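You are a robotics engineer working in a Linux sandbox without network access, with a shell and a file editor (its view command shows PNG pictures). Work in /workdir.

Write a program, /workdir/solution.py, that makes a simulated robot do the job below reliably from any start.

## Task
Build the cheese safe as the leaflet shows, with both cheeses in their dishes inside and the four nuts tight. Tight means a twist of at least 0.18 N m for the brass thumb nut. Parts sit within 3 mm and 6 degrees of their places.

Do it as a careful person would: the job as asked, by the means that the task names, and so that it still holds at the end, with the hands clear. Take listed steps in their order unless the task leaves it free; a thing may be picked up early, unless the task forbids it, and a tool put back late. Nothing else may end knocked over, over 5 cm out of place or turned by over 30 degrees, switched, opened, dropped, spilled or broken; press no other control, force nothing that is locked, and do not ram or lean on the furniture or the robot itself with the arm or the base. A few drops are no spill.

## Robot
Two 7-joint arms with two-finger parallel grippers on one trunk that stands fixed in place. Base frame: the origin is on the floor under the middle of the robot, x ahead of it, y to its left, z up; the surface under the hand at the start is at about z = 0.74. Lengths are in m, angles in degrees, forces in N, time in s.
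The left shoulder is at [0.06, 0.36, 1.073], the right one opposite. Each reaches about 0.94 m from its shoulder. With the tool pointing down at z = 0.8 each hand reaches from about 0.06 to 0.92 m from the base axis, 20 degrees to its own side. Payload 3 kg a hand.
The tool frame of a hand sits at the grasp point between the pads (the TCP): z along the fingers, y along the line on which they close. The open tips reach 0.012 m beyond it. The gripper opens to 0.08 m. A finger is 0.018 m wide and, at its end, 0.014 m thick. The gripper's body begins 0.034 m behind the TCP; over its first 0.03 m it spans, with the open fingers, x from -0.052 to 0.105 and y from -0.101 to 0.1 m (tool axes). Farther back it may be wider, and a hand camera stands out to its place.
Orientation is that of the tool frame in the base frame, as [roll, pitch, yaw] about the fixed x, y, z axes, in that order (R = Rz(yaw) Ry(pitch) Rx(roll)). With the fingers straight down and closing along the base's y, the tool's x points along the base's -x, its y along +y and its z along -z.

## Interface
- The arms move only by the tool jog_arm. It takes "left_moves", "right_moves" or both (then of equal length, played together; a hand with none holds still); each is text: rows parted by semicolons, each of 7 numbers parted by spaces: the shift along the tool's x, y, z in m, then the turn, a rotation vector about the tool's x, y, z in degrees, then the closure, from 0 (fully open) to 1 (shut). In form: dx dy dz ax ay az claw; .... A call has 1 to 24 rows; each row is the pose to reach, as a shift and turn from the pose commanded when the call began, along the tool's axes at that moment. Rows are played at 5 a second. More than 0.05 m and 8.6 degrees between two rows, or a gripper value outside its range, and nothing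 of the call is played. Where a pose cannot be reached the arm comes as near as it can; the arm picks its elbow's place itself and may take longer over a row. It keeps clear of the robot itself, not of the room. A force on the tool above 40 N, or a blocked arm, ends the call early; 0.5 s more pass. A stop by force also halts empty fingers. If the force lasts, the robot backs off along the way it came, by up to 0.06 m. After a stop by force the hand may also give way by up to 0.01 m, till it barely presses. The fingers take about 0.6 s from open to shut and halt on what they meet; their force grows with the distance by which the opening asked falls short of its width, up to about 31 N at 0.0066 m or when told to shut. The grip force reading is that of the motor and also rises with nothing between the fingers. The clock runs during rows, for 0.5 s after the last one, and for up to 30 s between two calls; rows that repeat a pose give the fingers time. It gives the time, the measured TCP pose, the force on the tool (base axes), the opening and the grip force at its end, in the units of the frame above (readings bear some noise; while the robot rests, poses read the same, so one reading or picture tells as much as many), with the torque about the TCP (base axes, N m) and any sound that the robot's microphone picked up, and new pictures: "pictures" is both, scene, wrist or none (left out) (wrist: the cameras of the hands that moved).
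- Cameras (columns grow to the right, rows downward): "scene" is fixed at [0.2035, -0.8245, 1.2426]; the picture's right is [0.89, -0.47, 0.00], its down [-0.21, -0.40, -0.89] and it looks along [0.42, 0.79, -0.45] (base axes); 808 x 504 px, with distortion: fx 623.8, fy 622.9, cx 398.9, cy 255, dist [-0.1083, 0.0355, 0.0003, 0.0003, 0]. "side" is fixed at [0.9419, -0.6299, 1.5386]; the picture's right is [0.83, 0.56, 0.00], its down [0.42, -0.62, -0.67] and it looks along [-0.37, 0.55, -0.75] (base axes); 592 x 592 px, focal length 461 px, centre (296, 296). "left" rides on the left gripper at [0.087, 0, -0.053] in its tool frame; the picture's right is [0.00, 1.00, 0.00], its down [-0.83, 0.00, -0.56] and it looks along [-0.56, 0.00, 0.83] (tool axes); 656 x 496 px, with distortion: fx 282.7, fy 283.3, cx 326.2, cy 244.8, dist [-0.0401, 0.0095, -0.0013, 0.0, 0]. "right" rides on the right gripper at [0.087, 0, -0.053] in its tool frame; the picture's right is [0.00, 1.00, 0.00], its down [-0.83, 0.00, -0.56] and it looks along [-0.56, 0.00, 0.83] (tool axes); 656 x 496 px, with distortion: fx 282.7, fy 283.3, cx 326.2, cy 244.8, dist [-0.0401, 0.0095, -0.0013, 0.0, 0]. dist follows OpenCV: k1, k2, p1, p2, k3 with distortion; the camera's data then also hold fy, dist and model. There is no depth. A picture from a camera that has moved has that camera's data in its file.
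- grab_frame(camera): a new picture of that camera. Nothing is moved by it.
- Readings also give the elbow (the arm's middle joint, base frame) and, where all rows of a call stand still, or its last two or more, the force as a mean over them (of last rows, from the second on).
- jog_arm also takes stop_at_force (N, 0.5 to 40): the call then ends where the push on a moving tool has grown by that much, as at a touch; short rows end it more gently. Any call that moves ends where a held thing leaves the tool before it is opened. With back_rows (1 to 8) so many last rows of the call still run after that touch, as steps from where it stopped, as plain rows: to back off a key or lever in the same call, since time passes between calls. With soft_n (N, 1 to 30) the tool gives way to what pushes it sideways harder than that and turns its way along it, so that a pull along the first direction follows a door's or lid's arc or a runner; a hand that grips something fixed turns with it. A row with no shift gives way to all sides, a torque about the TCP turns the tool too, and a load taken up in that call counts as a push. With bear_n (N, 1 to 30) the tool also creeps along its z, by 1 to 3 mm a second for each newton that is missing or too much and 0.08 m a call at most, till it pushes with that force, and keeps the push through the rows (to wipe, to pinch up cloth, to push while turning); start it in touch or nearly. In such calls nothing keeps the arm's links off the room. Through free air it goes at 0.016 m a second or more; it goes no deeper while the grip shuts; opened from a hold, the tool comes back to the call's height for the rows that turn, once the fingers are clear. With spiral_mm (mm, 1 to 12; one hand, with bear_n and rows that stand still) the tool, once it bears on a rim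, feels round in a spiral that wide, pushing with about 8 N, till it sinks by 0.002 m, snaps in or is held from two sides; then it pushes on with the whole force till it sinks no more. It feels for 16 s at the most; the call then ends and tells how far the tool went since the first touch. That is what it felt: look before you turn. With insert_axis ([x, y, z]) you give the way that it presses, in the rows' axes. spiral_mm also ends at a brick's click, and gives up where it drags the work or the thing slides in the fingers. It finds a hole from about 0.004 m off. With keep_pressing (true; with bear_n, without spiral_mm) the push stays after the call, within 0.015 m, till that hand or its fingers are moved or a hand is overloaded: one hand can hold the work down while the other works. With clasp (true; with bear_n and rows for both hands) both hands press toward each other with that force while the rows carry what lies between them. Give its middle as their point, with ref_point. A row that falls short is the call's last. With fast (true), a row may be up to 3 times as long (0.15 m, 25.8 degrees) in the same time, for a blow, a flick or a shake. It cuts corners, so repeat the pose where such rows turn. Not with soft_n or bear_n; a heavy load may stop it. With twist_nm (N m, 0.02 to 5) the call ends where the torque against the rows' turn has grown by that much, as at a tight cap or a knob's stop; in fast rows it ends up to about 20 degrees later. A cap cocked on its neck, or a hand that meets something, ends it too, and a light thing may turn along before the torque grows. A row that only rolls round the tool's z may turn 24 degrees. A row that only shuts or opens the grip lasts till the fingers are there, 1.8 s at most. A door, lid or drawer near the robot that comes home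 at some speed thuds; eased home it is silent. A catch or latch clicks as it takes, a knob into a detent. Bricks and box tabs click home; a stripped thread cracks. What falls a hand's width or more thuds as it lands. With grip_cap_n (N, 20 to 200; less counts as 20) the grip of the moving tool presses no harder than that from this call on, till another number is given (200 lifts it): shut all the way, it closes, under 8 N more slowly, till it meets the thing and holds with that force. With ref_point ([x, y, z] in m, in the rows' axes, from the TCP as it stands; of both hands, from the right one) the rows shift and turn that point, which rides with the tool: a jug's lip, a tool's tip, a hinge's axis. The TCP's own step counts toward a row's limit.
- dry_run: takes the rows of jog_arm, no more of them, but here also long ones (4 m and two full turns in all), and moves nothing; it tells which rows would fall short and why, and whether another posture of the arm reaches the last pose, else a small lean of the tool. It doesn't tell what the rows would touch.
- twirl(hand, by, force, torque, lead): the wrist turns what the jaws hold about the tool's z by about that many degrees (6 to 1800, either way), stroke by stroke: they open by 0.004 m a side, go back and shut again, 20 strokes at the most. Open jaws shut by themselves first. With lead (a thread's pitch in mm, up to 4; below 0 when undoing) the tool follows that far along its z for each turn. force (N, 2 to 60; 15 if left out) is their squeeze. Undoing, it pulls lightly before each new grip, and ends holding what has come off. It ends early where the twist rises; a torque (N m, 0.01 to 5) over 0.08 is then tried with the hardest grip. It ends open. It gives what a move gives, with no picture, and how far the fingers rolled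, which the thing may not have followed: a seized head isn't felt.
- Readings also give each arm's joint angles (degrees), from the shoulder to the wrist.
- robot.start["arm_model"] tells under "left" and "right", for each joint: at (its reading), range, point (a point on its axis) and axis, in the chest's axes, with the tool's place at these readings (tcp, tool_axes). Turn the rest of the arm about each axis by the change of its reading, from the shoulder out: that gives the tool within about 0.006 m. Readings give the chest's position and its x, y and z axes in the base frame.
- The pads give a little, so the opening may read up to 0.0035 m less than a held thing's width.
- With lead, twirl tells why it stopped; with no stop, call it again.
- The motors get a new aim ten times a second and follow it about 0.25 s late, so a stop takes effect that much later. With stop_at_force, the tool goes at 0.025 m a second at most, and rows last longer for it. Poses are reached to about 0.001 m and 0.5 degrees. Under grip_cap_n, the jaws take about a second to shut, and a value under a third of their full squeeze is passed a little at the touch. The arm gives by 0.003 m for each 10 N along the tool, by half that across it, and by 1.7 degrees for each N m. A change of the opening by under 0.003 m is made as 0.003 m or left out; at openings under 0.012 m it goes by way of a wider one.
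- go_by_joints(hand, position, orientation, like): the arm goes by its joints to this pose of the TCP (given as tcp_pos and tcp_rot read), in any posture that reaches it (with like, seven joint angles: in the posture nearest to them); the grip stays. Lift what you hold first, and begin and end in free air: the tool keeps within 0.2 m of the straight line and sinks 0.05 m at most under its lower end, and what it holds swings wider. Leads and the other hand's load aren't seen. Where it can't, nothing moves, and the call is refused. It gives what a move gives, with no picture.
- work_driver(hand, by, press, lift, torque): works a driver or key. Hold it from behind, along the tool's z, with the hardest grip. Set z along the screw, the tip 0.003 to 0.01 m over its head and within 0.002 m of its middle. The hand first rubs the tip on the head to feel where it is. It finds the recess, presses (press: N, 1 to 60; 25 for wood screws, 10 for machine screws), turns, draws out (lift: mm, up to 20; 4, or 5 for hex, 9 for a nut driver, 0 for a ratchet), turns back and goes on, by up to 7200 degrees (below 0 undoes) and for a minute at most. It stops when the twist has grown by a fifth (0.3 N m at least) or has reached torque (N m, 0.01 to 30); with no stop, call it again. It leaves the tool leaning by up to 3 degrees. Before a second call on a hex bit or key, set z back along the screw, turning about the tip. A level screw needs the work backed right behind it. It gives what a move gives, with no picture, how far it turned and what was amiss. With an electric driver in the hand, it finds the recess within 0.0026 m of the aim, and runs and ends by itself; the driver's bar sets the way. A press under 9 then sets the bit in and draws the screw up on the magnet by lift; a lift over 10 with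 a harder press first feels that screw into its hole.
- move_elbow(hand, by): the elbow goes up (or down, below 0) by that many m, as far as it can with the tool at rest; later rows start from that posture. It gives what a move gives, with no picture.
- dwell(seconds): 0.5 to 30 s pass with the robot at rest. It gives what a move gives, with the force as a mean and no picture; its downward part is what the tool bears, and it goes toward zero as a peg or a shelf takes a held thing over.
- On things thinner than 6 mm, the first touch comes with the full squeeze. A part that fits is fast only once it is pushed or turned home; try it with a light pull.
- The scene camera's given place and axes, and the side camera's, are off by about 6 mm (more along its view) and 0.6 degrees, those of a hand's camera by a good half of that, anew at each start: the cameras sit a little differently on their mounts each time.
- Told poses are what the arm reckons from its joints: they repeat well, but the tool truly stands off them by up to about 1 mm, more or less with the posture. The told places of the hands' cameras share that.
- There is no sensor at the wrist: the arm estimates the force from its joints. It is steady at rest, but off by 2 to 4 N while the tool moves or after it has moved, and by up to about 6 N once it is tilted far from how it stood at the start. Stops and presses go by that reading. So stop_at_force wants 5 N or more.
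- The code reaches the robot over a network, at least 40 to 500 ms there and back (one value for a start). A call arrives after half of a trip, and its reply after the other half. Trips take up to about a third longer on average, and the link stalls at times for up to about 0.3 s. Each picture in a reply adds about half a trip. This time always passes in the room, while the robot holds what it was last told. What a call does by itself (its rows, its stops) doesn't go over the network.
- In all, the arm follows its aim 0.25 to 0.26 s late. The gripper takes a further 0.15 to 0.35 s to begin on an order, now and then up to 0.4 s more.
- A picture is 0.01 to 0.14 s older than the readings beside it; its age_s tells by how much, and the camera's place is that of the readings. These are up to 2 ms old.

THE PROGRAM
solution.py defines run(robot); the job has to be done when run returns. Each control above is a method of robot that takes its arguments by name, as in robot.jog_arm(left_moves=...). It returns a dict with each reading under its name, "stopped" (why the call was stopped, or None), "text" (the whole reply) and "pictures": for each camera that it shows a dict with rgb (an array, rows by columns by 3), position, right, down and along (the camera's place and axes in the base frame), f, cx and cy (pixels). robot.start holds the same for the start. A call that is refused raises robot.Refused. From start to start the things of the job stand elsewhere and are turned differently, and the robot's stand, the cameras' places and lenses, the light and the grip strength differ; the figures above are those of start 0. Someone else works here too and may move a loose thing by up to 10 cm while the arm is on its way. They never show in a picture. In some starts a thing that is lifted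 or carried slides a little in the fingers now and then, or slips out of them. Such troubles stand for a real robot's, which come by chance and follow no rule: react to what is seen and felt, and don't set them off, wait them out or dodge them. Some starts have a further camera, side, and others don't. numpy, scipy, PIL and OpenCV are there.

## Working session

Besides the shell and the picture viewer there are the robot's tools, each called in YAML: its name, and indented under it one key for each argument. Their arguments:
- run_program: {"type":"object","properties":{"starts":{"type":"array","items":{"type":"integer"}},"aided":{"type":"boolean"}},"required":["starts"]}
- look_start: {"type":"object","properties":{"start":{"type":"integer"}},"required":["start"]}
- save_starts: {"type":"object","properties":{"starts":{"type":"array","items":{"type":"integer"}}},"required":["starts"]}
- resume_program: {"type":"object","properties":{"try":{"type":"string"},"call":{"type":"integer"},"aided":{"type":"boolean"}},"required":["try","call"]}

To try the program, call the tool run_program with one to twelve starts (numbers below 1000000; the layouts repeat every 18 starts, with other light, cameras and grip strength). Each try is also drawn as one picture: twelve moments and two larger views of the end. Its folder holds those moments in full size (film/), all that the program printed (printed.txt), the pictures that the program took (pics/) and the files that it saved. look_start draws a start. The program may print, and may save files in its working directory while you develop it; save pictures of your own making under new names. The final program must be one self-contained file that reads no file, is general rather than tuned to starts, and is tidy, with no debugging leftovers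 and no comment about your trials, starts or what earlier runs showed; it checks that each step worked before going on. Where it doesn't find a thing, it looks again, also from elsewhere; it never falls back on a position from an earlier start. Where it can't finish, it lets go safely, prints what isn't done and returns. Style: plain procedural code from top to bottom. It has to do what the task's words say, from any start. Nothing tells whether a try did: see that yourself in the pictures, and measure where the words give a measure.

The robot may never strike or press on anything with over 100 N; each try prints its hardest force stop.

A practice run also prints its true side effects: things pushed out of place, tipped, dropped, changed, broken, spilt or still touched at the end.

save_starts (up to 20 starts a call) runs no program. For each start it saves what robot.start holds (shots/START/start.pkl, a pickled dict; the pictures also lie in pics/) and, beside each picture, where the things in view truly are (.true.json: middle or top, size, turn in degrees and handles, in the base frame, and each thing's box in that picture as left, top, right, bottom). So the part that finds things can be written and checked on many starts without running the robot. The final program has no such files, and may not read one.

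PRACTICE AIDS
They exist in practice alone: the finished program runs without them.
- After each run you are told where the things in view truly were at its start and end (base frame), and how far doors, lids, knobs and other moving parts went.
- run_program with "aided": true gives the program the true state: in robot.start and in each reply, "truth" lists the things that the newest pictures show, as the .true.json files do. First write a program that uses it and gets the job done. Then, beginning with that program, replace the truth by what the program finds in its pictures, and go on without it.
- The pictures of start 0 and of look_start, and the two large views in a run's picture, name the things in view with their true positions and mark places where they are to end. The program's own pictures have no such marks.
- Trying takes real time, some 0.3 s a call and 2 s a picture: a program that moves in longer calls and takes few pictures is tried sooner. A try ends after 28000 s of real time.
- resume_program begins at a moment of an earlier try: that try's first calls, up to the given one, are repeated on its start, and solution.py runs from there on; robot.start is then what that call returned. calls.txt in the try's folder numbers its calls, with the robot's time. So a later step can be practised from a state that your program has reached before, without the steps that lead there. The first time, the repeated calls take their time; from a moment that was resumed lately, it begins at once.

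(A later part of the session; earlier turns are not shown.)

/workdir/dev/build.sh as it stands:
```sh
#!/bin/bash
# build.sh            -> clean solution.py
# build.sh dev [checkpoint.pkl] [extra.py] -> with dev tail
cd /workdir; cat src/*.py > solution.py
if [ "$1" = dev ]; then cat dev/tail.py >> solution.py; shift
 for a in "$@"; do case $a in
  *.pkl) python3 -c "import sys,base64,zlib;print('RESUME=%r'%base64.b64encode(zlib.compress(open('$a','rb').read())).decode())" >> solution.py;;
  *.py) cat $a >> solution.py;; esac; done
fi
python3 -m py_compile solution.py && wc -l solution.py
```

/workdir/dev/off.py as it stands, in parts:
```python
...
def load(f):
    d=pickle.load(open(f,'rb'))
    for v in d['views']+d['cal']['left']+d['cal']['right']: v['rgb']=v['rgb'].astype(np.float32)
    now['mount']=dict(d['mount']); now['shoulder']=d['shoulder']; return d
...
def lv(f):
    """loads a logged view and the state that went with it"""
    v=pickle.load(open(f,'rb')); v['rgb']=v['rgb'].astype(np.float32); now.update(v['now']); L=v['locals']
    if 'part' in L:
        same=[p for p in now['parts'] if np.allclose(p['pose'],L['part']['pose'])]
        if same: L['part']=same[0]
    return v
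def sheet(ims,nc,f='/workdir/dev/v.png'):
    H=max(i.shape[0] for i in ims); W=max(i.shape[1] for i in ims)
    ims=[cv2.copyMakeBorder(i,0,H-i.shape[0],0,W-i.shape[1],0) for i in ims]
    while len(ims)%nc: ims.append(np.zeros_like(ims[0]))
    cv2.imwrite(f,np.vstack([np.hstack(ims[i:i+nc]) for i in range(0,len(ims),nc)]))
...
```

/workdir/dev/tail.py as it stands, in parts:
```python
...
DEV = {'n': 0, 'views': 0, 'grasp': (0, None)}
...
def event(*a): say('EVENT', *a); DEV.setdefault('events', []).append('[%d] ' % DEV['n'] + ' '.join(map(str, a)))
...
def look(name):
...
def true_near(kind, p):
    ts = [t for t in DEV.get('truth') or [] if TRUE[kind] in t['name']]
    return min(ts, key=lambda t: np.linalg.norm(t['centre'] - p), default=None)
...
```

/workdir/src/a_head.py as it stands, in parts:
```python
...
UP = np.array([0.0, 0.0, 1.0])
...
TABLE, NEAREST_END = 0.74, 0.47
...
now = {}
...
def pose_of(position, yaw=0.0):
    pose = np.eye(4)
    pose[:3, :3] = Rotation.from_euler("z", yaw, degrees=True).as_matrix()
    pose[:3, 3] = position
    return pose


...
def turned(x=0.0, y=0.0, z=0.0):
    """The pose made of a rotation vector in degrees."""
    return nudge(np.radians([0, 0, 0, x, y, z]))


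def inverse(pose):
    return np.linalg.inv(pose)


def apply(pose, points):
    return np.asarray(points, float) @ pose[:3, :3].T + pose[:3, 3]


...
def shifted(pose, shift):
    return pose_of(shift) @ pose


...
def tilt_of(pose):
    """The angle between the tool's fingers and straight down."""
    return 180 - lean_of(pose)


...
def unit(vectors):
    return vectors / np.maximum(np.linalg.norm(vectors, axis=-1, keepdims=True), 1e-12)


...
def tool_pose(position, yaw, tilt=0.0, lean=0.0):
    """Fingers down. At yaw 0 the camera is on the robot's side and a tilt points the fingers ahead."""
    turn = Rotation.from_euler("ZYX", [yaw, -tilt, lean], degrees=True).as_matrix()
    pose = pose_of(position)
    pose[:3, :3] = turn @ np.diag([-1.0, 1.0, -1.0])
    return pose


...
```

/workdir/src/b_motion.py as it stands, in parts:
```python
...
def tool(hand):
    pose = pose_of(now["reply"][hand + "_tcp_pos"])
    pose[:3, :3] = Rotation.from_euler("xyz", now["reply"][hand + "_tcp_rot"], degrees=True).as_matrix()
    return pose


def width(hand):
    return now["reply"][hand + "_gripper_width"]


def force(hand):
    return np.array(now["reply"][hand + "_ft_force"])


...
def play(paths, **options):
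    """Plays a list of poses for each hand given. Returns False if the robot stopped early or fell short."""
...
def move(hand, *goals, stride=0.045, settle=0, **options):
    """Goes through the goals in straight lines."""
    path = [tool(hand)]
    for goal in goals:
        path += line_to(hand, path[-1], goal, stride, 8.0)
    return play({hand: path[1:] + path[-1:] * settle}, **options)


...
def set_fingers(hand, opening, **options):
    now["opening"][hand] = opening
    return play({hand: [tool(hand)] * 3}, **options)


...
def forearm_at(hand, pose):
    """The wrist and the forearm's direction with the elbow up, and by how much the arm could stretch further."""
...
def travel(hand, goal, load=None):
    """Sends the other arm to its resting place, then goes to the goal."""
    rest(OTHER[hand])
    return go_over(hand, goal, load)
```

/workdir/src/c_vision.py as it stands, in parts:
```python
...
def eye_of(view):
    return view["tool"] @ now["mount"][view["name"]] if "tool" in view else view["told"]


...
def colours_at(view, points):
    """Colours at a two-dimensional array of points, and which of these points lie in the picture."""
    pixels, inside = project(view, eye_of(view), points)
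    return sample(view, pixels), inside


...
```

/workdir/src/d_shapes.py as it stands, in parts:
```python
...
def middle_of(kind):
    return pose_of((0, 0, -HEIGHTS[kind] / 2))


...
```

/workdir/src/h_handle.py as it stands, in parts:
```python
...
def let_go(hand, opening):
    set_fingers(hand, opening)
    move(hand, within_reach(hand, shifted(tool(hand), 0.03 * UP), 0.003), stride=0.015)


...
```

View /workdir/dev/v.png

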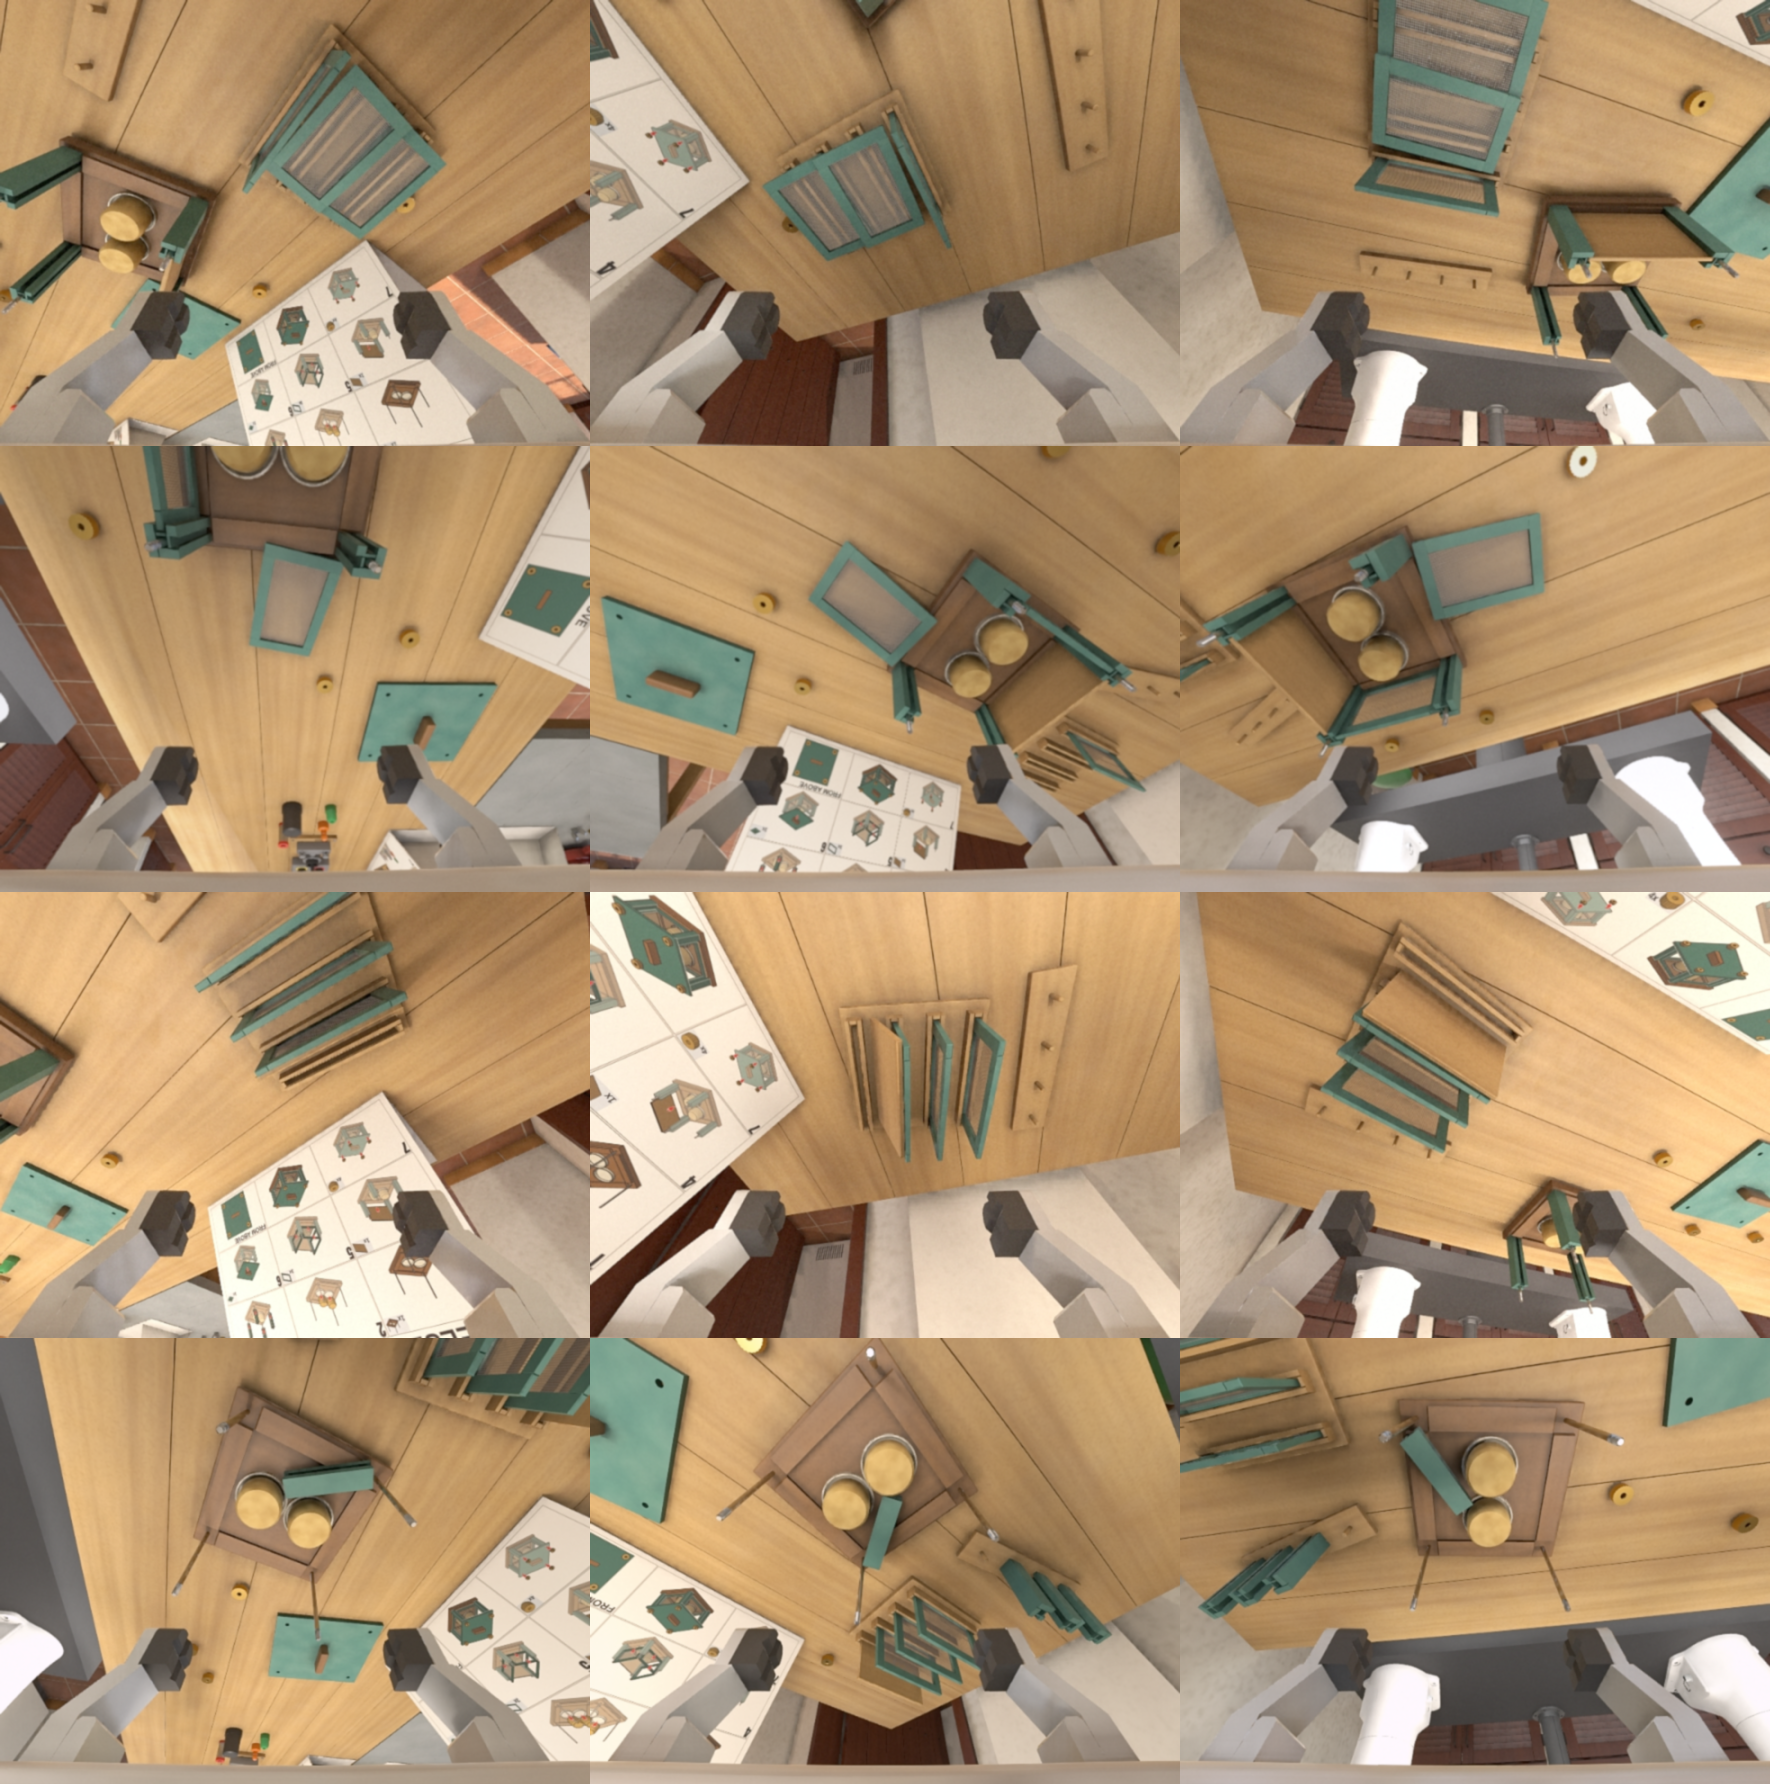

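```bash
cd /workdir; for s in 401 404; do echo == $s; grep -v "ease nut lean 0 -> 0" runs/027_start$s/events.txt | cut -c1-135; done; cat > dev/z4.py <<'E'
exec(open('/workdir/dev/off.py').read())
for f in sorted(glob.glob('runs/021_*/drop*_panel.pkl')+glob.glob('runs/021_*/drop*_board.pkl')):
    d=pickle.load(open(f,'rb'))
    if 'k' not in globals(): k=1; print(d.keys())
    print(f[5:], {k:(np.round(v,3) if isinstance(v,np.ndarray) and v.size<4 else v) for k,v in d.items() if k in('t','when','true')})
E
python3 dev/z4.py | cut -c1-200 | head -40
```

```text
== 401
[64]   in_hand cheese err [-0.7  0.5  0.7] slid [ 0.2 -0.6  4. ] tilt 0 fitted 0.1
[118]   in_hand post err [-0.4  1.  -0.1] slid [ 0.2 -1.   3.6] tilt 0 fitted 0.7
[245]   insert roof False [-0.2 -0.6 19.8] [-0.6 -0.8 -1.1]
[266]   insert nut False [ 0.9 -0.2  7.4] [ 0.2 -2.4  1.3]
[303] SLIP nut 5.0s [array([541.6, 329.8, 934.4])]
[306] find_again nut [541.6 329.8 935.3]
[315]   -> True [541.8 330.  747. ] lean 2 [([0.54, 0.329, 0.748], 0)]
== 404
[37] SLIP cheese 6.7s [array([ 684.4,   71.6, 1019.5])]
[40] find_again cheese [ 684.4   71.5 1033.5]
[47]   -> True [683.6  70.6 758.1] lean 1 [([0.684, 0.071, 0.759], 0)]
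[75] SLIP cheese 5.6s [array([ 466.3, -360. ,  814.5])]
[78] grasp failed cheese
[78] find_again cheese [ 466.7 -360.4  778. ]
[87]   -> True [ 466.3 -360.3  758.1] lean 0 [([0.466, -0.36, 0.759], 0)]
[114] SLIP post 4.3s [array([441.3, 234.7, 977.5])]
[117] grasp failed post
[117] find_again post [441.1 235.  852. ]
[124]   -> True [441.1 234.4 801.1] lean 0 [([0.442, 0.234, 0.802], 0)]
[169] SLIP post 7.1s [array([ 431.5,   44.3, 1004.5])]
[172] find_again post [ 431.5   44.3 1009.5]
[186]   -> True [616.  161.1 751.2] lean 90 [([0.616, 0.161, 0.752], 90)]
[186] ease post lean 90 -> 90 cost 5.6
[203] find_again post [664.1  35.1 750.8]
[210]   -> True [701.2  69.9 751.6] lean 90 [([0.702, 0.07, 0.752], 90)]
[210] ease post lean 90 -> 0 cost 11.2
[224] jog_arm STOPPED stopped in row 6 (left hand): the arm was blocked (forearm on something outside); the commanded pose is now the m
[224] ['the left forearm leant on something, up to 38 N']
[225] ['the left forearm leant on something, up to 13 N']
[226] ['the left forearm leant on something, up to 12 N']
[226] find_again post [680.9  65.9 857.6]
[235]   -> True [679.   64.2 789.5] lean 0 [([0.68, 0.065, 0.79], 180)]
[239] ease post lean 180 -> 90 cost 9.0
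[255] find_again post [ 430.2 -195.7  752.1]
[264]   -> True [ 479.6 -190.4  751.1] lean 90 [([0.48, -0.19, 0.752], 90)]
[264] ease post lean 90 -> 0 cost 12.6
[335] SLIP board 5.9s [array([ 623.5,  154.6, 1021.4])]
[338] find_again board [ 623.5  154.6 1029.3]
[352]   -> True [666.2 168.7 793.8] lean 19 [([0.667, 0.169, 0.795], 19)]
[372] find_again panel [717.5 263.8 845. ]
[381]   -> True [721.7 261.8 798.1] lean 6 [([0.722, 0.262, 0.799], 6)]
[406] SLIP panel 3.9s [array([675.1, 285.8, 947.6])]
[409] grasp failed panel
[409] find_again panel [675.7 286.5 845. ]
[416]   -> True [675.1 284.2 797.7] lean 0 [([0.675, 0.285, 0.798], 0)]
[463] SLIP roof 5.6s [array([ 658.8, -281.4,  979.4])]
[466] find_again roof [ 658.9 -281.3  962.4]
[473]   -> True [ 658.4 -280.1  743.7] lean 0 [([0.659, -0.28, 0.758], 0)]
[480] find_again roof [ 658.4 -280.1  748.7]
[487]   -> True [ 590.4 -238.   743.6] lean 0 [([0.591, -0.238, 0.758], 0)]
[566] SLIP nut 8.2s [array([ 417.8,   17.9, 1000.9])]
[569] find_again nut [ 417.8   17.9 1001.9]
[576]   -> True [418.5  17.6 905.7] lean 1 [([0.418, 0.018, 0.906], 0)]
dict_keys(['views', 'now', 'part', 'truth'])
021_start115/drop167_board.pkl {}
021_start115/drop183_panel.pkl {}
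021_start199/drop164_board.pkl {}
021_start199/drop180_panel.pkl {}
021_start200/drop267_board.pkl {}
021_start200/drop282_panel.pkl {}
021_start203/drop218_board.pkl {}
021_start203/drop236_panel.pkl {}
021_start206/drop170_board.pkl {}
021_start206/drop186_panel.pkl {}
021_start209/drop202_board.pkl {}
021_start209/drop219_panel.pkl {}
021_start210/drop169_board.pkl {}
021_start210/drop187_panel.pkl {}
021_start213/drop167_board.pkl {}
021_start213/drop183_panel.pkl {}
021_start214/drop224_board.pkl {}
021_start214/drop241_panel.pkl {}
021_start215/drop278_board.pkl {}
021_start215/drop294_panel.pkl {}
```

```bash
cd /workdir; cat > dev/z4.py <<'E'
exec(open('/workdir/dev/off.py').read())
for f in sorted(glob.glob('runs/021_*/drop*_panel.pkl')+glob.glob('runs/021_*/drop*_board.pkl')):
    d=pickle.load(open(f,'rb')); p=d['part']; now.update(d['now'])
    ts=[t for t in d['truth'] if ('gauze' if p['kind']=='panel' else 'board') in t['name']]
    others=[q['pose'] for q in d['now']['parts'] if q['kind']==p['kind'] and not np.allclose(q['pose'],p['pose'])]
    ts=[t for t in ts if all(np.linalg.norm(np.array(t['centre'][:2])-o[:2,3])>0.006 for o in others)]
    rack=now['fixtures'][[i for i,s in enumerate(now['fixtures']) if abs(s[1][0]-0.092)<1e-6][0]]
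    print(f[14:-4], [(np.round(apply(inverse(rack[0]),t['centre'])[:2]*1e3),round((t['centre'][2]-TABLE)*1e3),t['tilt'],'base %.0f'%(1e3*np.abs(apply(inverse(now['base']),t['centre'])[:2]).max())) for t in ts])
E
python3 dev/z4.py | cut -c1-200 | head -40; grep -n "^2[12][0-9] " runs/027_start404/track.txt | cut -c1-190; grep -n "^\[2[12]" runs/027_start404/log.txt | cut -c1-200
```

```text
160:211 move l t=508.9 p [669.1  40.7 808.5] rot [-179.5  -35.6   43. ] w 39.7 F [1.1 0.1 0.2] elbow [ 284  193 1242] q [ 39  44  -6  96 -48  42 -65]
161:213 move l t=511.4 p [669.7  41.3 783.3] rot [-179.9  -35.    43.3] w 39.7 F [ 0.5 -0.9  2. ] elbow [ 291  189 1227] q [ 38  47  -6  95 -49  41 -64]
162:214 lower l t=513.1 p [670.5  41.  758.9] rot [179.8 -35.7  43.4] w 39.7 F [-0.3  1.2  1.6] elbow [ 297  182 1211] q [ 39  50  -7  93 -50  40 -62]
163:215 set_fingers l t=514.8 p [670.4  41.2 758.4] rot [179.8 -35.7  43.5] w 23.7 F [-0.3  1.2  1.4] elbow [ 297  182 1210] q [ 39  51  -7  93 -50  40 -62]
164:216 move l t=516.4 p [669.9  41.7 789.2] rot [-179.7  -35.5   43.1] w 23.7 F [-1.  -0.8  0.7] elbow [ 290  190 1231] q [ 38  47  -6  95 -49  41 -64]
165:217 move l t=517.8 p [670.4  40.7 888.4] rot [-179.6  -35.5   43.1] w 23.7 F [-0.1  0.3  1.7] elbow [ 263  213 1282] q [ 37  36  -4  99 -46  48 -70]
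166:218 move l t=522.6 p [ 672.5   63.5 1019.7] rot [-179.8   34.5  153.5] w 23.7 F [ 0.4 -1.4  0.2] elbow [ 202  279 1356] q [ 33  15  -7 120   9  10  -8]
167:219 move l t=524.9 p [673.3  70.3 962.2] rot [-179.6   54.9 -174.1] w 23.7 F [ 0.5 -0.5  0. ] elbow [ 143  103 1257] q [ 88  48 -63 125   6 -10  50]
168:221 move l t=526.4 p [671.9  68.7 943.6] rot [ 179.4   53.7 -174.1] w 23.7 F [ 0.  -0.1  0.5] elbow [ 146   99 1249] q [ 87  49 -62 124   7  -9  50]
169:222 still_holding l t=527.7 p [671.9  68.7 943.6] rot [ 179.4   53.7 -174.1] w 23.7 F [ 0.1 -0.1  0.5] elbow [ 146   99 1249] q [ 87  49 -62 124   7  -9  50]
170:223 lower l t=532.4 p [672.5  68.9 855.9] rot [-179.9   53.4 -174. ] w 23.7 F [ 0.8 -0.1  0.2] elbow [ 173   78 1192] q [ 81  59 -54 121  10 -16  54]
171:224 lower l t=534.2 p [673.   65.  850.8] rot [-179.1   53.7 -173.6] w 23.7 F [ 0.   0.3 -0.2] elbow [ 174   76 1186] q [ 81  60 -53 120  11 -16  54]
172:225 set_fingers l t=535.9 p [673.3  64.7 851.2] rot [-178.9   53.8 -173.5] w 39.7 F [0.1 0.3 0.1] elbow [ 175   76 1186] q [ 80  60 -53 120  11 -16  54]
173:226 move l t=537.2 p [673.4  66.2 879.7] rot [-179.1   53.7 -173.6] w 39.7 F [ 1.8 -0.7  1. ] elbow [ 168   83 1208] q [ 82  56 -55 122  10 -15  52]
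174:227 move l t=539.0 p [ 672.6   65.9 1070.3] rot [-179.2   53.6 -173.7] w 79.8 F [-0.1 -1.1  0.6] elbow [ 111  142 1311] q [ 98  37 -75 123   6   2  42]
175:228 go_over l t=541.4 p [ 672.8   66.  1070.1] rot [-179.1   53.8 -173.4] w 79.8 F [ 0.6 -1.   0.9] elbow [ 153  227 1356] q [ 81  20 -60 118 -62  12  93]
176:229 move l t=545.1 p [ 670.8   93.7 1020. ] rot [-180.    -0.2  109.5] w 79.8 F [ 0.2 -0.5  0.7] elbow [ 245  283 1331] q [ 22  23   2  94  -1  63 -46]
109:[210]   best_fit 0.85
110:[210] EVENT   -> True [701.2  69.9 751.6] lean 90 [([0.702, 0.07, 0.752], 90)]
111:[210] EVENT ease post lean 90 -> 0 cost 11.2
112:[210]   plan post left 180 55 (180, 12) 11.2 tool tilt 35 -> 55 target [680.  70. 840.] lean 0
113:[212]    fit standing/<lambda> share 0.72 d [0.1 0.2 0. ] rot [ 0.  0. -0.] at [664.9  36.8 751.2]
114:[217] set_down post
115:[220]    fit <genexpr>/<lambda> share 0.63 d [-0.3  0.   0.8] rot [ 0.  -1.4 -0.1] at [674.1  70.4 962. ]
116:[220]    fit <genexpr>/<lambda> share 0.66 d [-0.4  0.  -0.5] rot [ 0.1  0.4 -0.1] at [673.3  70.3 961.4]
117:[220]   in_hand post err [-0.1  0.8  1.6] slid [-1.  -0.9 -0. ] tilt 179 fitted 1.3
118:[224] EVENT jog_arm STOPPED stopped in row 6 (left hand): the arm was blocked (forearm on something outside); the commanded pose is now the measured one
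119:[224] EVENT ['the left forearm leant on something, up to 38 N']
120:[224] jog_arm ['the left forearm leant on something, up to 38 N']
121:[225] EVENT ['the left forearm leant on something, up to 13 N']
122:[225] jog_arm ['the left forearm leant on something, up to 13 N']
123:[226] EVENT ['the left forearm leant on something, up to 12 N']
124:[226] jog_arm ['the left forearm leant on something, up to 12 N']
125:[226]   set_down False [ 1.3 -2.9 46.5]
126:[226] EVENT find_again post [680.9  65.9 857.6]
127:[226] CHECKPOINT find_again t=537
128:[228] STRAIGHTEN left [ 98.  37. -75. 123.   6.   2.  42.] [ 81.  20. -60. 118. -62.  12.  93.]Traceback (most recent call last):
  File "/workdir/dev/z4.py", line 4, in <module>
    ts=[t for t in d['truth'] if ('gauze' if p['kind']=='panel' else 'board') in t['name']]
                   ~^^^^^^^^^
TypeError: 'NoneType' object is not iterable
```

```bash
cd /workdir; cat > dev/z5.py <<'E'
exec(open('/workdir/dev/off.py').read())
import re
v=lv(sorted(glob.glob('runs/027_start404/v*.pkl'))[20])
rows=[]
for f in glob.glob('runs/02[2-7]_*/track.txt'):
    prev={}
    for l in open(f):
        g=re.findall(r'\[([^\]]*)\]',l); h={'l':'left','r':'right'}[l.split()[2]]
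        p,r,F,e,q=[np.array(re.findall(r'-?\d+\.?\d*',x),float) for x in g]
        P=pose_of(p/1e3); P[:3,:3]=Rotation.from_euler('xyz',r,degrees=True).as_matrix()
        _,fa,_=forearm_at(h,P); ax=P[:3,2]; n=unit(np.cross(UP,fa))
        bend=np.cross(fa,ax)@n; side=ax@n
        if p[2]<960: rows.append((bend,abs(side),abs(q[2]),q[5],tilt_of(P)))
R=np.array(rows); print(len(R))
for b0,b1 in((-1,-.1),(-.1,0),(0,.1),(.1,.2),(.2,.3),(.3,.4),(.4,.6),(.6,1.1)):
    for s0,s1 in((0,.15),(.15,.3),(.3,.45),(.45,1)):
        m=(R[:,0]>=b0)&(R[:,0]<b1)&(R[:,1]>=s0)&(R[:,1]<s1)
        if m.any(): print('bend %.1f-%.1f side %.2f-%.2f n %4d q3 median %3.0f max %3.0f  q6 min %.0f'%(b0,b1,s0,s1,m.sum(),np.median(R[m,2]),R[m,2].max(),R[m,3].min()))
E
python3 dev/z5.py; cat dev/y2.py | head -30
```

```text
2497
bend -1.0--0.1 side 0.45-1.00 n    7 q3 median  58 max  60  q6 min -16
bend -0.1-0.0 side 0.45-1.00 n    7 q3 median  55 max  62  q6 min -15
bend 0.0-0.1 side 0.00-0.15 n   11 q3 median  17 max 104  q6 min 3
bend 0.0-0.1 side 0.45-1.00 n   13 q3 median  35 max  64  q6 min -7
bend 0.1-0.2 side 0.00-0.15 n   43 q3 median  11 max  98  q6 min 6
bend 0.1-0.2 side 0.45-1.00 n    4 q3 median  58 max  58  q6 min 20
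bend 0.2-0.3 side 0.00-0.15 n   66 q3 median  16 max 114  q6 min -2
bend 0.2-0.3 side 0.15-0.30 n    6 q3 median  12 max  16  q6 min 17
bend 0.2-0.3 side 0.45-1.00 n    3 q3 median  26 max  59  q6 min 30
bend 0.3-0.4 side 0.00-0.15 n  171 q3 median  13 max  57  q6 min 18
bend 0.3-0.4 side 0.15-0.30 n    6 q3 median   4 max  46  q6 min 23
bend 0.3-0.4 side 0.45-1.00 n    5 q3 median  27 max  29  q6 min 40
bend 0.4-0.6 side 0.00-0.15 n  921 q3 median  16 max 110  q6 min 24
bend 0.4-0.6 side 0.15-0.30 n   26 q3 median   9 max  47  q6 min 25
bend 0.4-0.6 side 0.45-1.00 n    9 q3 median   4 max  34  q6 min 41
bend 0.6-1.1 side 0.00-0.15 n 1173 q3 median  14 max 112  q6 min 37
bend 0.6-1.1 side 0.15-0.30 n   14 q3 median  11 max  13  q6 min 42
bend 0.6-1.1 side 0.45-1.00 n   12 q3 median   8 max  16  q6 min 66
exec(open('/workdir/dev/off.py').read())
def ld(f):
    d=pickle.load(open(f,'rb')); now.update(d['now'])
    for v in d['views']: v['rgb']=v['rgb'].astype(np.float32)
    return d
def pic(v): return (255*(np.clip(v['rgb'][:,:,::-1],0,255)/255.)**0.85).astype(np.uint8)
if __name__=='__main__' and len(sys.argv)>1:
    ims=[]
    for k in sys.argv[1:]:
      for f in sorted(glob.glob('/workdir/runs/021_*/drop*_%s.pkl'%k)):
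        d=ld(f); v=d['views'][0]; im=cv2.resize(pic(v)[:400,40:616],None,fx=.66,fy=.66,interpolation=cv2.INTER_AREA).copy()
        cv2.putText(im,f[-22:].split('t',1)[-1].replace('/drop',' ')[:-4],(2,14),0,.5,(0,0,255),1); ims.append(im)
    sheet(ims,4)
```

```bash
cd /workdir; for d in runs/0{1[0-9],20,22,23,27}_*; do [ -f $d/log.txt ] || continue; echo "$d n_slip=$(grep -c 'left the tool\|left the fing' $d/log.txt) slid=$(grep -c 'EVENT.*in_hand' $d/log.txt) $(grep 'EVENT SLIP' $d/log.txt | awk '{printf "%s %s; ", $4,$5}' | cut -c1-100)"; done; grep -h "left the" runs/027*/log.txt | cut -c1-120 | sort -k2 | uniq -c -f1 | head
```

```text
runs/014_start0 n_slip=0 slid=0 
runs/014_start1 n_slip=0 slid=0 
runs/014_start10 n_slip=0 slid=0 
runs/014_start3 n_slip=0 slid=0 
runs/015_start0 n_slip=1 slid=0 base 3.4s; 
runs/015_start1 n_slip=0 slid=0 
runs/015_start10 n_slip=1 slid=0 base 3.8s; 
runs/015_start3 n_slip=1 slid=0 base 6.1s; 
runs/016_start0 n_slip=0 slid=0 
runs/017_start0 n_slip=0 slid=0 
runs/018_start10 n_slip=0 slid=0 
runs/018_start3 n_slip=0 slid=0 
runs/019_start3 n_slip=0 slid=0 
runs/020_start112 n_slip=0 slid=2 
runs/020_start113 n_slip=0 slid=0 
runs/020_start114 n_slip=0 slid=0 
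runs/020_start115 n_slip=0 slid=0 
runs/020_start117 n_slip=0 slid=0 
runs/020_start120 n_slip=2 slid=1 post 1.6s; panel 2.7s; 
runs/020_start121 n_slip=0 slid=0 
runs/020_start122 n_slip=2 slid=1 nut 5.4s; post 2.9s; 
runs/022_start301 n_slip=1 slid=0 cheese 22.9s; 
runs/022_start302 n_slip=0 slid=0 
runs/022_start303 n_slip=0 slid=0 
runs/022_start304 n_slip=0 slid=0 
runs/023_start120 n_slip=0 slid=2 
runs/023_start122 n_slip=2 slid=0 nut 4.5s; nut 1.7s; 
runs/023_start301 n_slip=1 slid=1 panel 1.2s; 
runs/023_start303 n_slip=0 slid=0 
runs/027_start400 n_slip=4 slid=0 post 4.3s; board 5.8s; panel 7.2s; panel 7.0s; 
runs/027_start401 n_slip=1 slid=2 nut 5.0s; 
runs/027_start402 n_slip=2 slid=1 cheese 10.3s; board 6.4s; 
runs/027_start403 n_slip=2 slid=0 cheese 8.0s; post 7.1s; 
runs/027_start404 n_slip=8 slid=0 cheese 6.7s; cheese 5.6s; post 4.3s; post 7.1s; board 5.9s; panel 3.9s; roof 5.6s; nut 8.2s; 
runs/027_start405 n_slip=6 slid=0 cheese 9.7s; post 5.1s; board 4.8s; panel 5.0s; panel 7.4s; panel 5.2s; 
     23 [104] FAKE: the held thing left the tool
```

```bash
cd /workdir; cat > dev/z6.py <<'E'
exec(open('/workdir/dev/off.py').read())
fs=sorted(glob.glob('runs/027_start405/v*.pkl'))
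v=lv(fs[-1]); P=[p for p in now['parts'] if p['kind']=='panel' and not p['done']]
for p in P: print(p['pose'])
ims=[]
for f in fs:
    v=lv(f)
    if v['caller']=='put' and v['locals']['kind']=='panel':
        held=v['locals']['plan']['held']; pose=v['tool']@held; print(f)
        g=np.stack(np.meshgrid(np.arange(-.085,.085,.0002),[0.003*np.sign(apply(inverse(pose),eye_of(v)[:3,3])[1])],np.arange(.01,-.105,-.0002),indexing='ij'),-1)[:,0].transpose(1,0,2)
    if v['call'] in (312,310,307):
        pose=P[0]['pose'] if abs(P[0]['pose'][0,3]-.7)<.06 else P[1]['pose']
        g=np.stack(np.meshgrid(np.arange(-.09,.09,.0003),[0.003*np.sign(pose[2,1])],np.arange(.02,-.115,-.0003),indexing='ij'),-1)[:,0].transpose(1,0,2)
        c=colours_at(v,apply(pose,g))[0]; ims.append((255*(np.clip(c[:,:,::-1],0,255)/255.)**0.75).astype(np.uint8))
sheet(ims,3)
E
python3 dev/z6.py; tail -3 runs/027_start405/calls.txt; ls runs/027_start405/cp* | tail -2; grep slide runs/027_start40[0-3]/log.txt; grep -A3 "lower" runs/027_start400/track.txt | grep "w 9\.\|w 8\." | head -3 | cut -c1-150
```

```text
[[-0.046   0.0451  0.9979  0.8239]
 [ 0.9989 -0.0004  0.0461  0.3553]
 [ 0.0024  0.999  -0.045   0.771 ]
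 [ 0.      0.      0.      1.    ]]
[[-0.003   0.0995  0.995   0.7463]
 [-0.9999  0.0097 -0.004   0.3515]
 [-0.01   -0.995   0.0995  0.7805]
 [ 0.      0.      0.      1.    ]]
runs/027_start405/v321.pkl
328 853.5 s jog_arm
329 854.0 s grab_frame
330 858.0 s jog_arm
runs/027_start405/cp305.pkl
runs/027_start405/cp329.pkl
runs/027_start400/log.txt:[43] slide [-120.  -80.    0.]
runs/027_start401/log.txt:[43] slide [-140.   20.    0.]
runs/027_start402/log.txt:[59] slide [-200. -140.    0.]
runs/027_start403/log.txt:[26] slide [-60.   0.   0.]
50 set_fingers l t=128.5 p [743.4  67.1 777.9] rot [179.9   0.3  86.5] w 9.2 F [-1.8 -0.6 -0.2] elbow [ 370  302 1157] q [  4  62  28  72 -31  53 -56]
51 move l t=135.1 p [625.6 -10.4 777.7] rot [179.9   0.   86.7] w 9.2 F [ 5.4  4.6 -0.3] elbow [ 345  284 1214] q [  7  52  30  94 -35  44 -40]
```

View /workdir/dev/v.png

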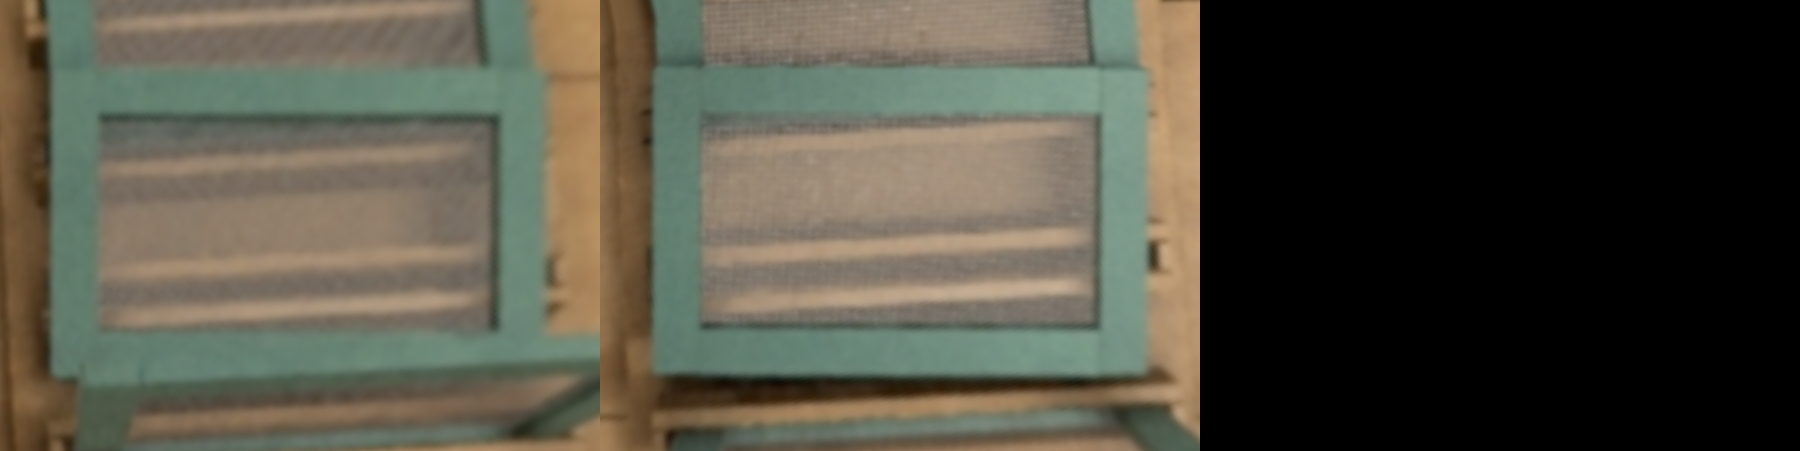

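```bash
cd /workdir; cat > /tmp/ex.py <<'E'
def resumed(robot):
    DEV['show'] = 30; h = 'left'
    part = [p for p in now['parts'] if p['kind'] == 'panel' and not p['done']][1]
    def state(tag):
        v = look(h); t = true_near('panel', (part['pose'] @ middle_of('panel'))[:3, 3]); event(tag, 'w %.1f' % (1e3 * width(h)), force(h), tool(h)[:3, 3] * 1e3, t['centre'], t['tilt'], t['yaw'])
    P = part['pose'] @ middle_of('panel')
    n = P[:3, 1] * np.sign(P[2, 1]); end = P[:3, 0] * -np.sign(P[1, 0])
    for tilt in (0, 28):
        F = np.eye(4); F[:3, 2] = -n; F[:3, 1] = end * -1; F[:3, 0] = np.cross(F[:3, 1], F[:3, 2]); F[:3, 3] = P[:3, 3] - 0.067 * end
        G = F @ turned(y=tilt) @ pose_of((0, 0, -0.012))
        now['opening'][h] = 0.03
        travel(h, shifted(G, 0.03 * UP)); state('above')
        path = [shifted(G, z * UP) for z in np.arange(0.015, -0.004, -0.001)]
        play({h: path}, stop_at_force=6); state('touch %.1f' % (apply(inverse(G), tool(h)[:3, 3])[2] * 1e3))
        move(h, shifted(tool(h), 0.001 * UP))
        set_fingers(h, 0.0, grip_cap_n=200); state('closed')
        g = tool(h); move(h, shifted(g, 0.04 * UP), stride=0.01); state('lifted')
        move(h, shifted(g, 0.04 * UP) @ turned(y=-30), stride=0.01); state('turned')
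        move(h, shifted(g, 0.04 * UP), g, stride=0.01, stop_at_force=10); let_go(h, 0.03)
    set_fingers(h, 0.0)
    G = tool_pose(P[:3, 3] + 0.067 * end + 0.015 * UP, 0)
    move(h, shifted(G, 0.03 * UP)); play({h: [shifted(G, z * UP) for z in np.arange(0.015, -0.006, -0.001)]}, stop_at_force=6); state('pressed')
    move(h, shifted(tool(h), (0, 0.04, 0)), stride=0.005); state('dragged')
    let_go(h, 0.03); state('end')
E
dev/build.sh dev runs/027_start405/cp329.pkl /tmp/ex.py
```

```text
2057 solution.py
```

resume_program:
  try: "027_start405"
  call: 330
  aided: true

```text
start 405: the program ran to its end; ended at 929 s after 37 calls; force stops 0; side effects: none; picture: runs/028_start405/film.png
truly, at the start (base frame, m): cheese safe base middle [0.637, 0.106, 0.813], turned -75.0 degrees; corner post middle [0.424, 0.415, 0.802], turned -85.0 degrees; corner post middle [0.429, 0.357, 0.802], turned -85.0 degrees; corner post middle [0.434, 0.299, 0.802], turned 5.0 degrees; corner post middle [0.439, 0.241, 0.802], turned 95.0 degrees; gauze panel middle [0.636, 0.346, 0.798], turned -87.0 degrees; gauze panel middle [0.684, 0.349, 0.798], turned -87.0 degrees; gauze panel middle [0.732, 0.351, 0.798], turned -87.0 degrees; back board middle [0.78, 0.353, 0.798], turned -87.0 degrees; small cured cheese middle [0.443, 0.128, 0.759], turned -105.0 degrees; small cured cheese middle [0.689, -0.321, 0.759], turned 135.0 degrees; cheese safe roof middle [0.723, -0.147, 0.758], turned -91.0 degrees; brass thumb nut middle [0.423, -0.282, 0.748], turned -151.0 degrees; brass thumb nut middle [0.415, -0.017, 0.748], turned 33.0 degrees; brass thumb nut middle [0.797, 0.065, 0.748], turned -175.0 degrees; brass thumb nut middle [0.844, 0.358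, 0.748], turned -55.0 degrees
truly, at the end (base frame, m): cheese safe base middle [0.558, 0.068, 0.813], turned -75.0 degrees; corner post middle [0.617, 0.168, 0.812], turned -165.0 degrees; corner post middle [0.458, 0.126, 0.812], turned -75.0 degrees; corner post middle [0.5, -0.033, 0.812], turned 15.0 degrees; corner post middle [0.658, 0.009, 0.812], turned 104.0 degrees; gauze panel middle [0.479, 0.046, 0.814], turned -75.0 degrees; gauze panel middle [0.701, 0.334, 0.776], turned -89.0 degrees; gauze panel middle [0.779, 0.339, 0.773], turned -86.0 degrees; back board middle [0.638, 0.088, 0.814], turned -76.0 degrees; small cured cheese middle [0.55, 0.101, 0.783], turned -30.0 degrees; small cured cheese middle [0.568, 0.034, 0.783], turned -166.0 degrees; cheese safe roof middle [0.723, -0.147, 0.758], turned -91.0 degrees; brass thumb nut middle [0.423, -0.282, 0.748], turned -151.0 degrees; brass thumb nut middle [0.38, -0.15, 0.748], turned 78.0 degrees; brass thumb nut middle [0.797, 0.065, 0.748], turned -175.0 degrees; brass thumb nut middle [0.844, 0.358, 0.748], turned -55.0 degrees
[331] above w 29.8 [-0.7  0.5 -0.6] [699.7 418.9 819. ] [0.7, 0.352, 0.776] 84 -90.0
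[333] touch -1.4 w 29.8 [-0.7 -0.7  0.6] [698.7 417.9 789.8] [0.7, 0.352, 0.776] 84 -90.0
[336] closed w 13.0 [-0.7 -0.7 -0.2] [699.  418.2 790.8] [0.7, 0.351, 0.776] 84 -90.0
[337] SLIP None 1.8s [array([699.2, 418.3, 804.4])]
[338] lifted w 0.0 [ 0.2 -1.4 -0.8] [699.2 418.3 804.4] [0.699, 0.352, 0.776] 84 -91.0
[340] turned w 0.0 [ 0.4  0.1 -0.7] [699.1 417.  830.6] [0.699, 0.352, 0.776] 84 -91.0
[345] above w 30.0 [ 1.  -0.2  0.2] [705.5 418.1 817.8] [0.701, 0.336, 0.776] 84 -89.0
[347] touch -7.0 w 30.0 [ 0.5 -0.7  1.5] [705.3 419.3 795. ] [0.702, 0.336, 0.776] 84 -89.0
[350] closed w 0.0 [ 0.  -0.6 -0.4] [704.6 419.5 795.2] [0.701, 0.337, 0.776] 84 -89.0
[352] lifted w 0.0 [ 0.3  0.  -2.3] [704.4 419.4 835.3] [0.701, 0.337, 0.776] 84 -89.0
[354] turned w 0.0 [ 0.2 -1.1 -0.7] [705.  419.1 835.8] [0.701, 0.337, 0.776] 84 -89.0
[361] pressed w 0.0 [0.1 0.5 0.3] [700.3 284.5 791.6] [0.701, 0.333, 0.776] 84 -89.0
[363] dragged w 0.0 [-0.2  0.2 -1.4] [700.8 323.  792.3] [0.701, 0.334, 0.776] 84 -89.0
[366] end w 30.0 [ 1.  -0.8 -1.5] [700.5 322.9 822.2] [0.701, 0.334, 0.776] 84 -89.0
END t=928 calls 366 views 13 cpu 0
```

```bash
cd /workdir; cat > /tmp/ex.py <<'E'
def resumed(robot):
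    DEV['show'] = 30; h = 'left'
    part = [p for p in now['parts'] if p['kind'] == 'panel' and not p['done']][1]
    def state(tag):
        v = look(h); t = true_near('panel', (part['pose'] @ middle_of('panel'))[:3, 3]); event(tag, 'w %.1f' % (1e3 * width(h)), force(h), tool(h)[:3, 3] * 1e3, t['centre'], t['tilt'], t['yaw']); return np.array(t['centre'])
    P = part['pose'] @ middle_of('panel'); c0 = None
    n = P[:3, 1] * np.sign(P[2, 1]); end = P[:3, 0] * -np.sign(P[1, 0])
    for tilt in (0, 28):
        F = np.eye(4); F[:3, 2] = -n; F[:3, 1] = end * -1; F[:3, 0] = np.cross(F[:3, 1], F[:3, 2]); F[:3, 3] = P[:3, 3] - 0.067 * end
        G = F @ turned(y=tilt) @ pose_of((0, 0, -0.012))
        now['opening'][h] = 0.022
        travel(h, shifted(G, 0.03 * UP)); c = state('above')
        if c0 is not None: G = shifted(G, c - c0); move(h, shifted(G, 0.03 * UP))
        else: c0 = c
        path = [shifted(G, z * UP) for z in np.arange(0.015, -0.004, -0.001)]
        play({h: path}, stop_at_force=6); 
        move(h, shifted(tool(h), -0.0008 * UP), settle=2); state('touch %.1f' % (apply(inverse(G), tool(h)[:3, 3])[2] * 1e3))
        set_fingers(h, 0.0, grip_cap_n=200); state('closed')
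        g = tool(h); ok = move(h, shifted(g, 0.04 * UP), stride=0.005); state('lifted')
        if ok:
            move(h, shifted(g, 0.06 * UP) @ turned(y=-30), stride=0.01); state('turned')
            move(h, shifted(g, 0.04 * UP), g, stride=0.01, stop_at_force=10)
        let_go(h, 0.03)
    set_fingers(h, 0.0); c = state('free')
    G = tool_pose(P[:3, 3] + c - c0 + 0.067 * end + 0.015 * UP, 0)
    move(h, shifted(G, 0.03 * UP)); play({h: [shifted(G, z * UP) for z in np.arange(0.015, -0.006, -0.001)]}, stop_at_force=6)
    move(h, shifted(tool(h), -0.0015 * UP), settle=2); state('pressed')
    move(h, shifted(tool(h), (0, 0.04, 0)), stride=0.005); state('dragged')
    let_go(h, 0.03); state('end')
E
dev/build.sh dev runs/027_start405/cp329.pkl /tmp/ex.py
```

```text
2062 solution.py
```

resume_program:
  try: "027_start405"
  call: 330
  aided: true

```text
start 405: the program ran to its end; ended at 934 s after 40 calls; force stops 0; side effects: none; picture: runs/029_start405/film.png
truly, at the start (base frame, m): cheese safe base middle [0.637, 0.106, 0.813], turned -75.0 degrees; corner post middle [0.424, 0.415, 0.802], turned -85.0 degrees; corner post middle [0.429, 0.357, 0.802], turned -85.0 degrees; corner post middle [0.434, 0.299, 0.802], turned 5.0 degrees; corner post middle [0.439, 0.241, 0.802], turned 95.0 degrees; gauze panel middle [0.636, 0.346, 0.798], turned -87.0 degrees; gauze panel middle [0.684, 0.349, 0.798], turned -87.0 degrees; gauze panel middle [0.732, 0.351, 0.798], turned -87.0 degrees; back board middle [0.78, 0.353, 0.798], turned -87.0 degrees; small cured cheese middle [0.443, 0.128, 0.759], turned -105.0 degrees; small cured cheese middle [0.689, -0.321, 0.759], turned 135.0 degrees; cheese safe roof middle [0.723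, -0.147, 0.758], turned -91.0 degrees; brass thumb nut middle [0.423, -0.282, 0.748], turned -151.0 degrees; brass thumb nut middle [0.415, -0.017, 0.748], turned 33.0 degrees; brass thumb nut middle [0.797, 0.065, 0.748], turned -175.0 degrees; brass thumb nut middle [0.844, 0.358, 0.748], turned -55.0 degrees
truly, at the end (base frame, m): cheese safe base middle [0.558, 0.068, 0.813], turned -75.0 degrees; corner post middle [0.617, 0.168, 0.812], turned -165.0 degrees; corner post middle [0.458, 0.126, 0.812], turned -75.0 degrees; corner post middle [0.5, -0.033, 0.812], turned 15.0 degrees; corner post middle [0.658, 0.009, 0.812], turned 104.0 degrees; gauze panel middle [0.479, 0.046, 0.814], turned -75.0 degrees; gauze panel middle [0.701, 0.397, 0.776], turned -91.0 degrees; gauze panel middle [0.778, 0.389, 0.772], turned -88.0 degrees; back board middle [0.638, 0.088, 0.814], turned -76.0 degrees; small cured cheese middle [0.55, 0.101, 0.783], turned -30.0 degrees; small cured cheese middle [0.568, 0.034, 0.783], turned -166.0 degrees; cheese safe roof middle [0.723, -0.147, 0.758], turned -91.0 degrees; brass thumb nut middle [0.423, -0.282, 0.748], turned -151.0 degrees; brass thumb nut middle [0.38, -0.15, 0.748], turned 78.0 degrees; brass thumb nut middle [0.797, 0.065, 0.748], turned -175.0 degrees; brass thumb nut middle [0.844, 0.358, 0.748], turned -55.0 degrees
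[331] above w 21.7 [-0.3  0.9 -0.6] [699.5 418.9 819.6] [0.7, 0.352, 0.776] 84 -90.0
[334] touch -1.2 w 21.7 [-0.8 -0.5  2.7] [699.2 418.  789.7] [0.7, 0.352, 0.776] 84 -90.0
[336] closed w 13.0 [-0.4 -0.8  2. ] [699.1 417.8 789.6] [0.7, 0.351, 0.776] 84 -90.0
[338] lifted w 13.0 [ 0.  -0.2 -1.8] [699.6 418.2 828.7] [0.7, 0.351, 0.815] 84 -90.0
[340] turned w 13.0 [-0.8 -1.5 -1.2] [698.3 418.4 849.3] [0.706, 0.351, 0.837] 54 -90.0
[345] above w 22.1 [ 0.5 -0.1 -0.5] [705.  418.1 817.9] [0.7, 0.35, 0.776] 84 -90.0
[349] touch -4.6 w 22.1 [0.1 0.2 3.1] [704.9 417.  792.5] [0.7, 0.35, 0.775] 85 -90.0
[351] closed w 12.7 [0.1 0.4 3.8] [705.1 417.  793. ] [0.7, 0.35, 0.775] 85 -90.0
[353] lifted w 12.7 [ 1.   0.4 -1.7] [704.5 416.8 830.9] [0.699, 0.35, 0.814] 84 -90.0
[355] turned w 12.7 [ 0.4  0.  -1.3] [704.8 417.3 853.6] [0.709, 0.35, 0.836] 54 -90.0
[360] free w 0.0 [ 0.9 -0.2 -0.7] [705.1 416.6 822.8] [0.7, 0.349, 0.776] 84 -90.0
[364] pressed w 0.0 [-1.2  0.1  3.2] [700.  281.1 791.4] [0.7, 0.349, 0.775] 85 -90.0
[366] dragged w 0.0 [-0.1 -2.7  3.9] [699.8 319.6 791.5] [0.701, 0.387, 0.776] 84 -91.0
[369] end w 30.0 [ 0.4  0.7 -0.9] [699.7 320.7 820. ] [0.701, 0.397, 0.776] 82 -91.0
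END t=933 calls 369 views 14 cpu 0
```

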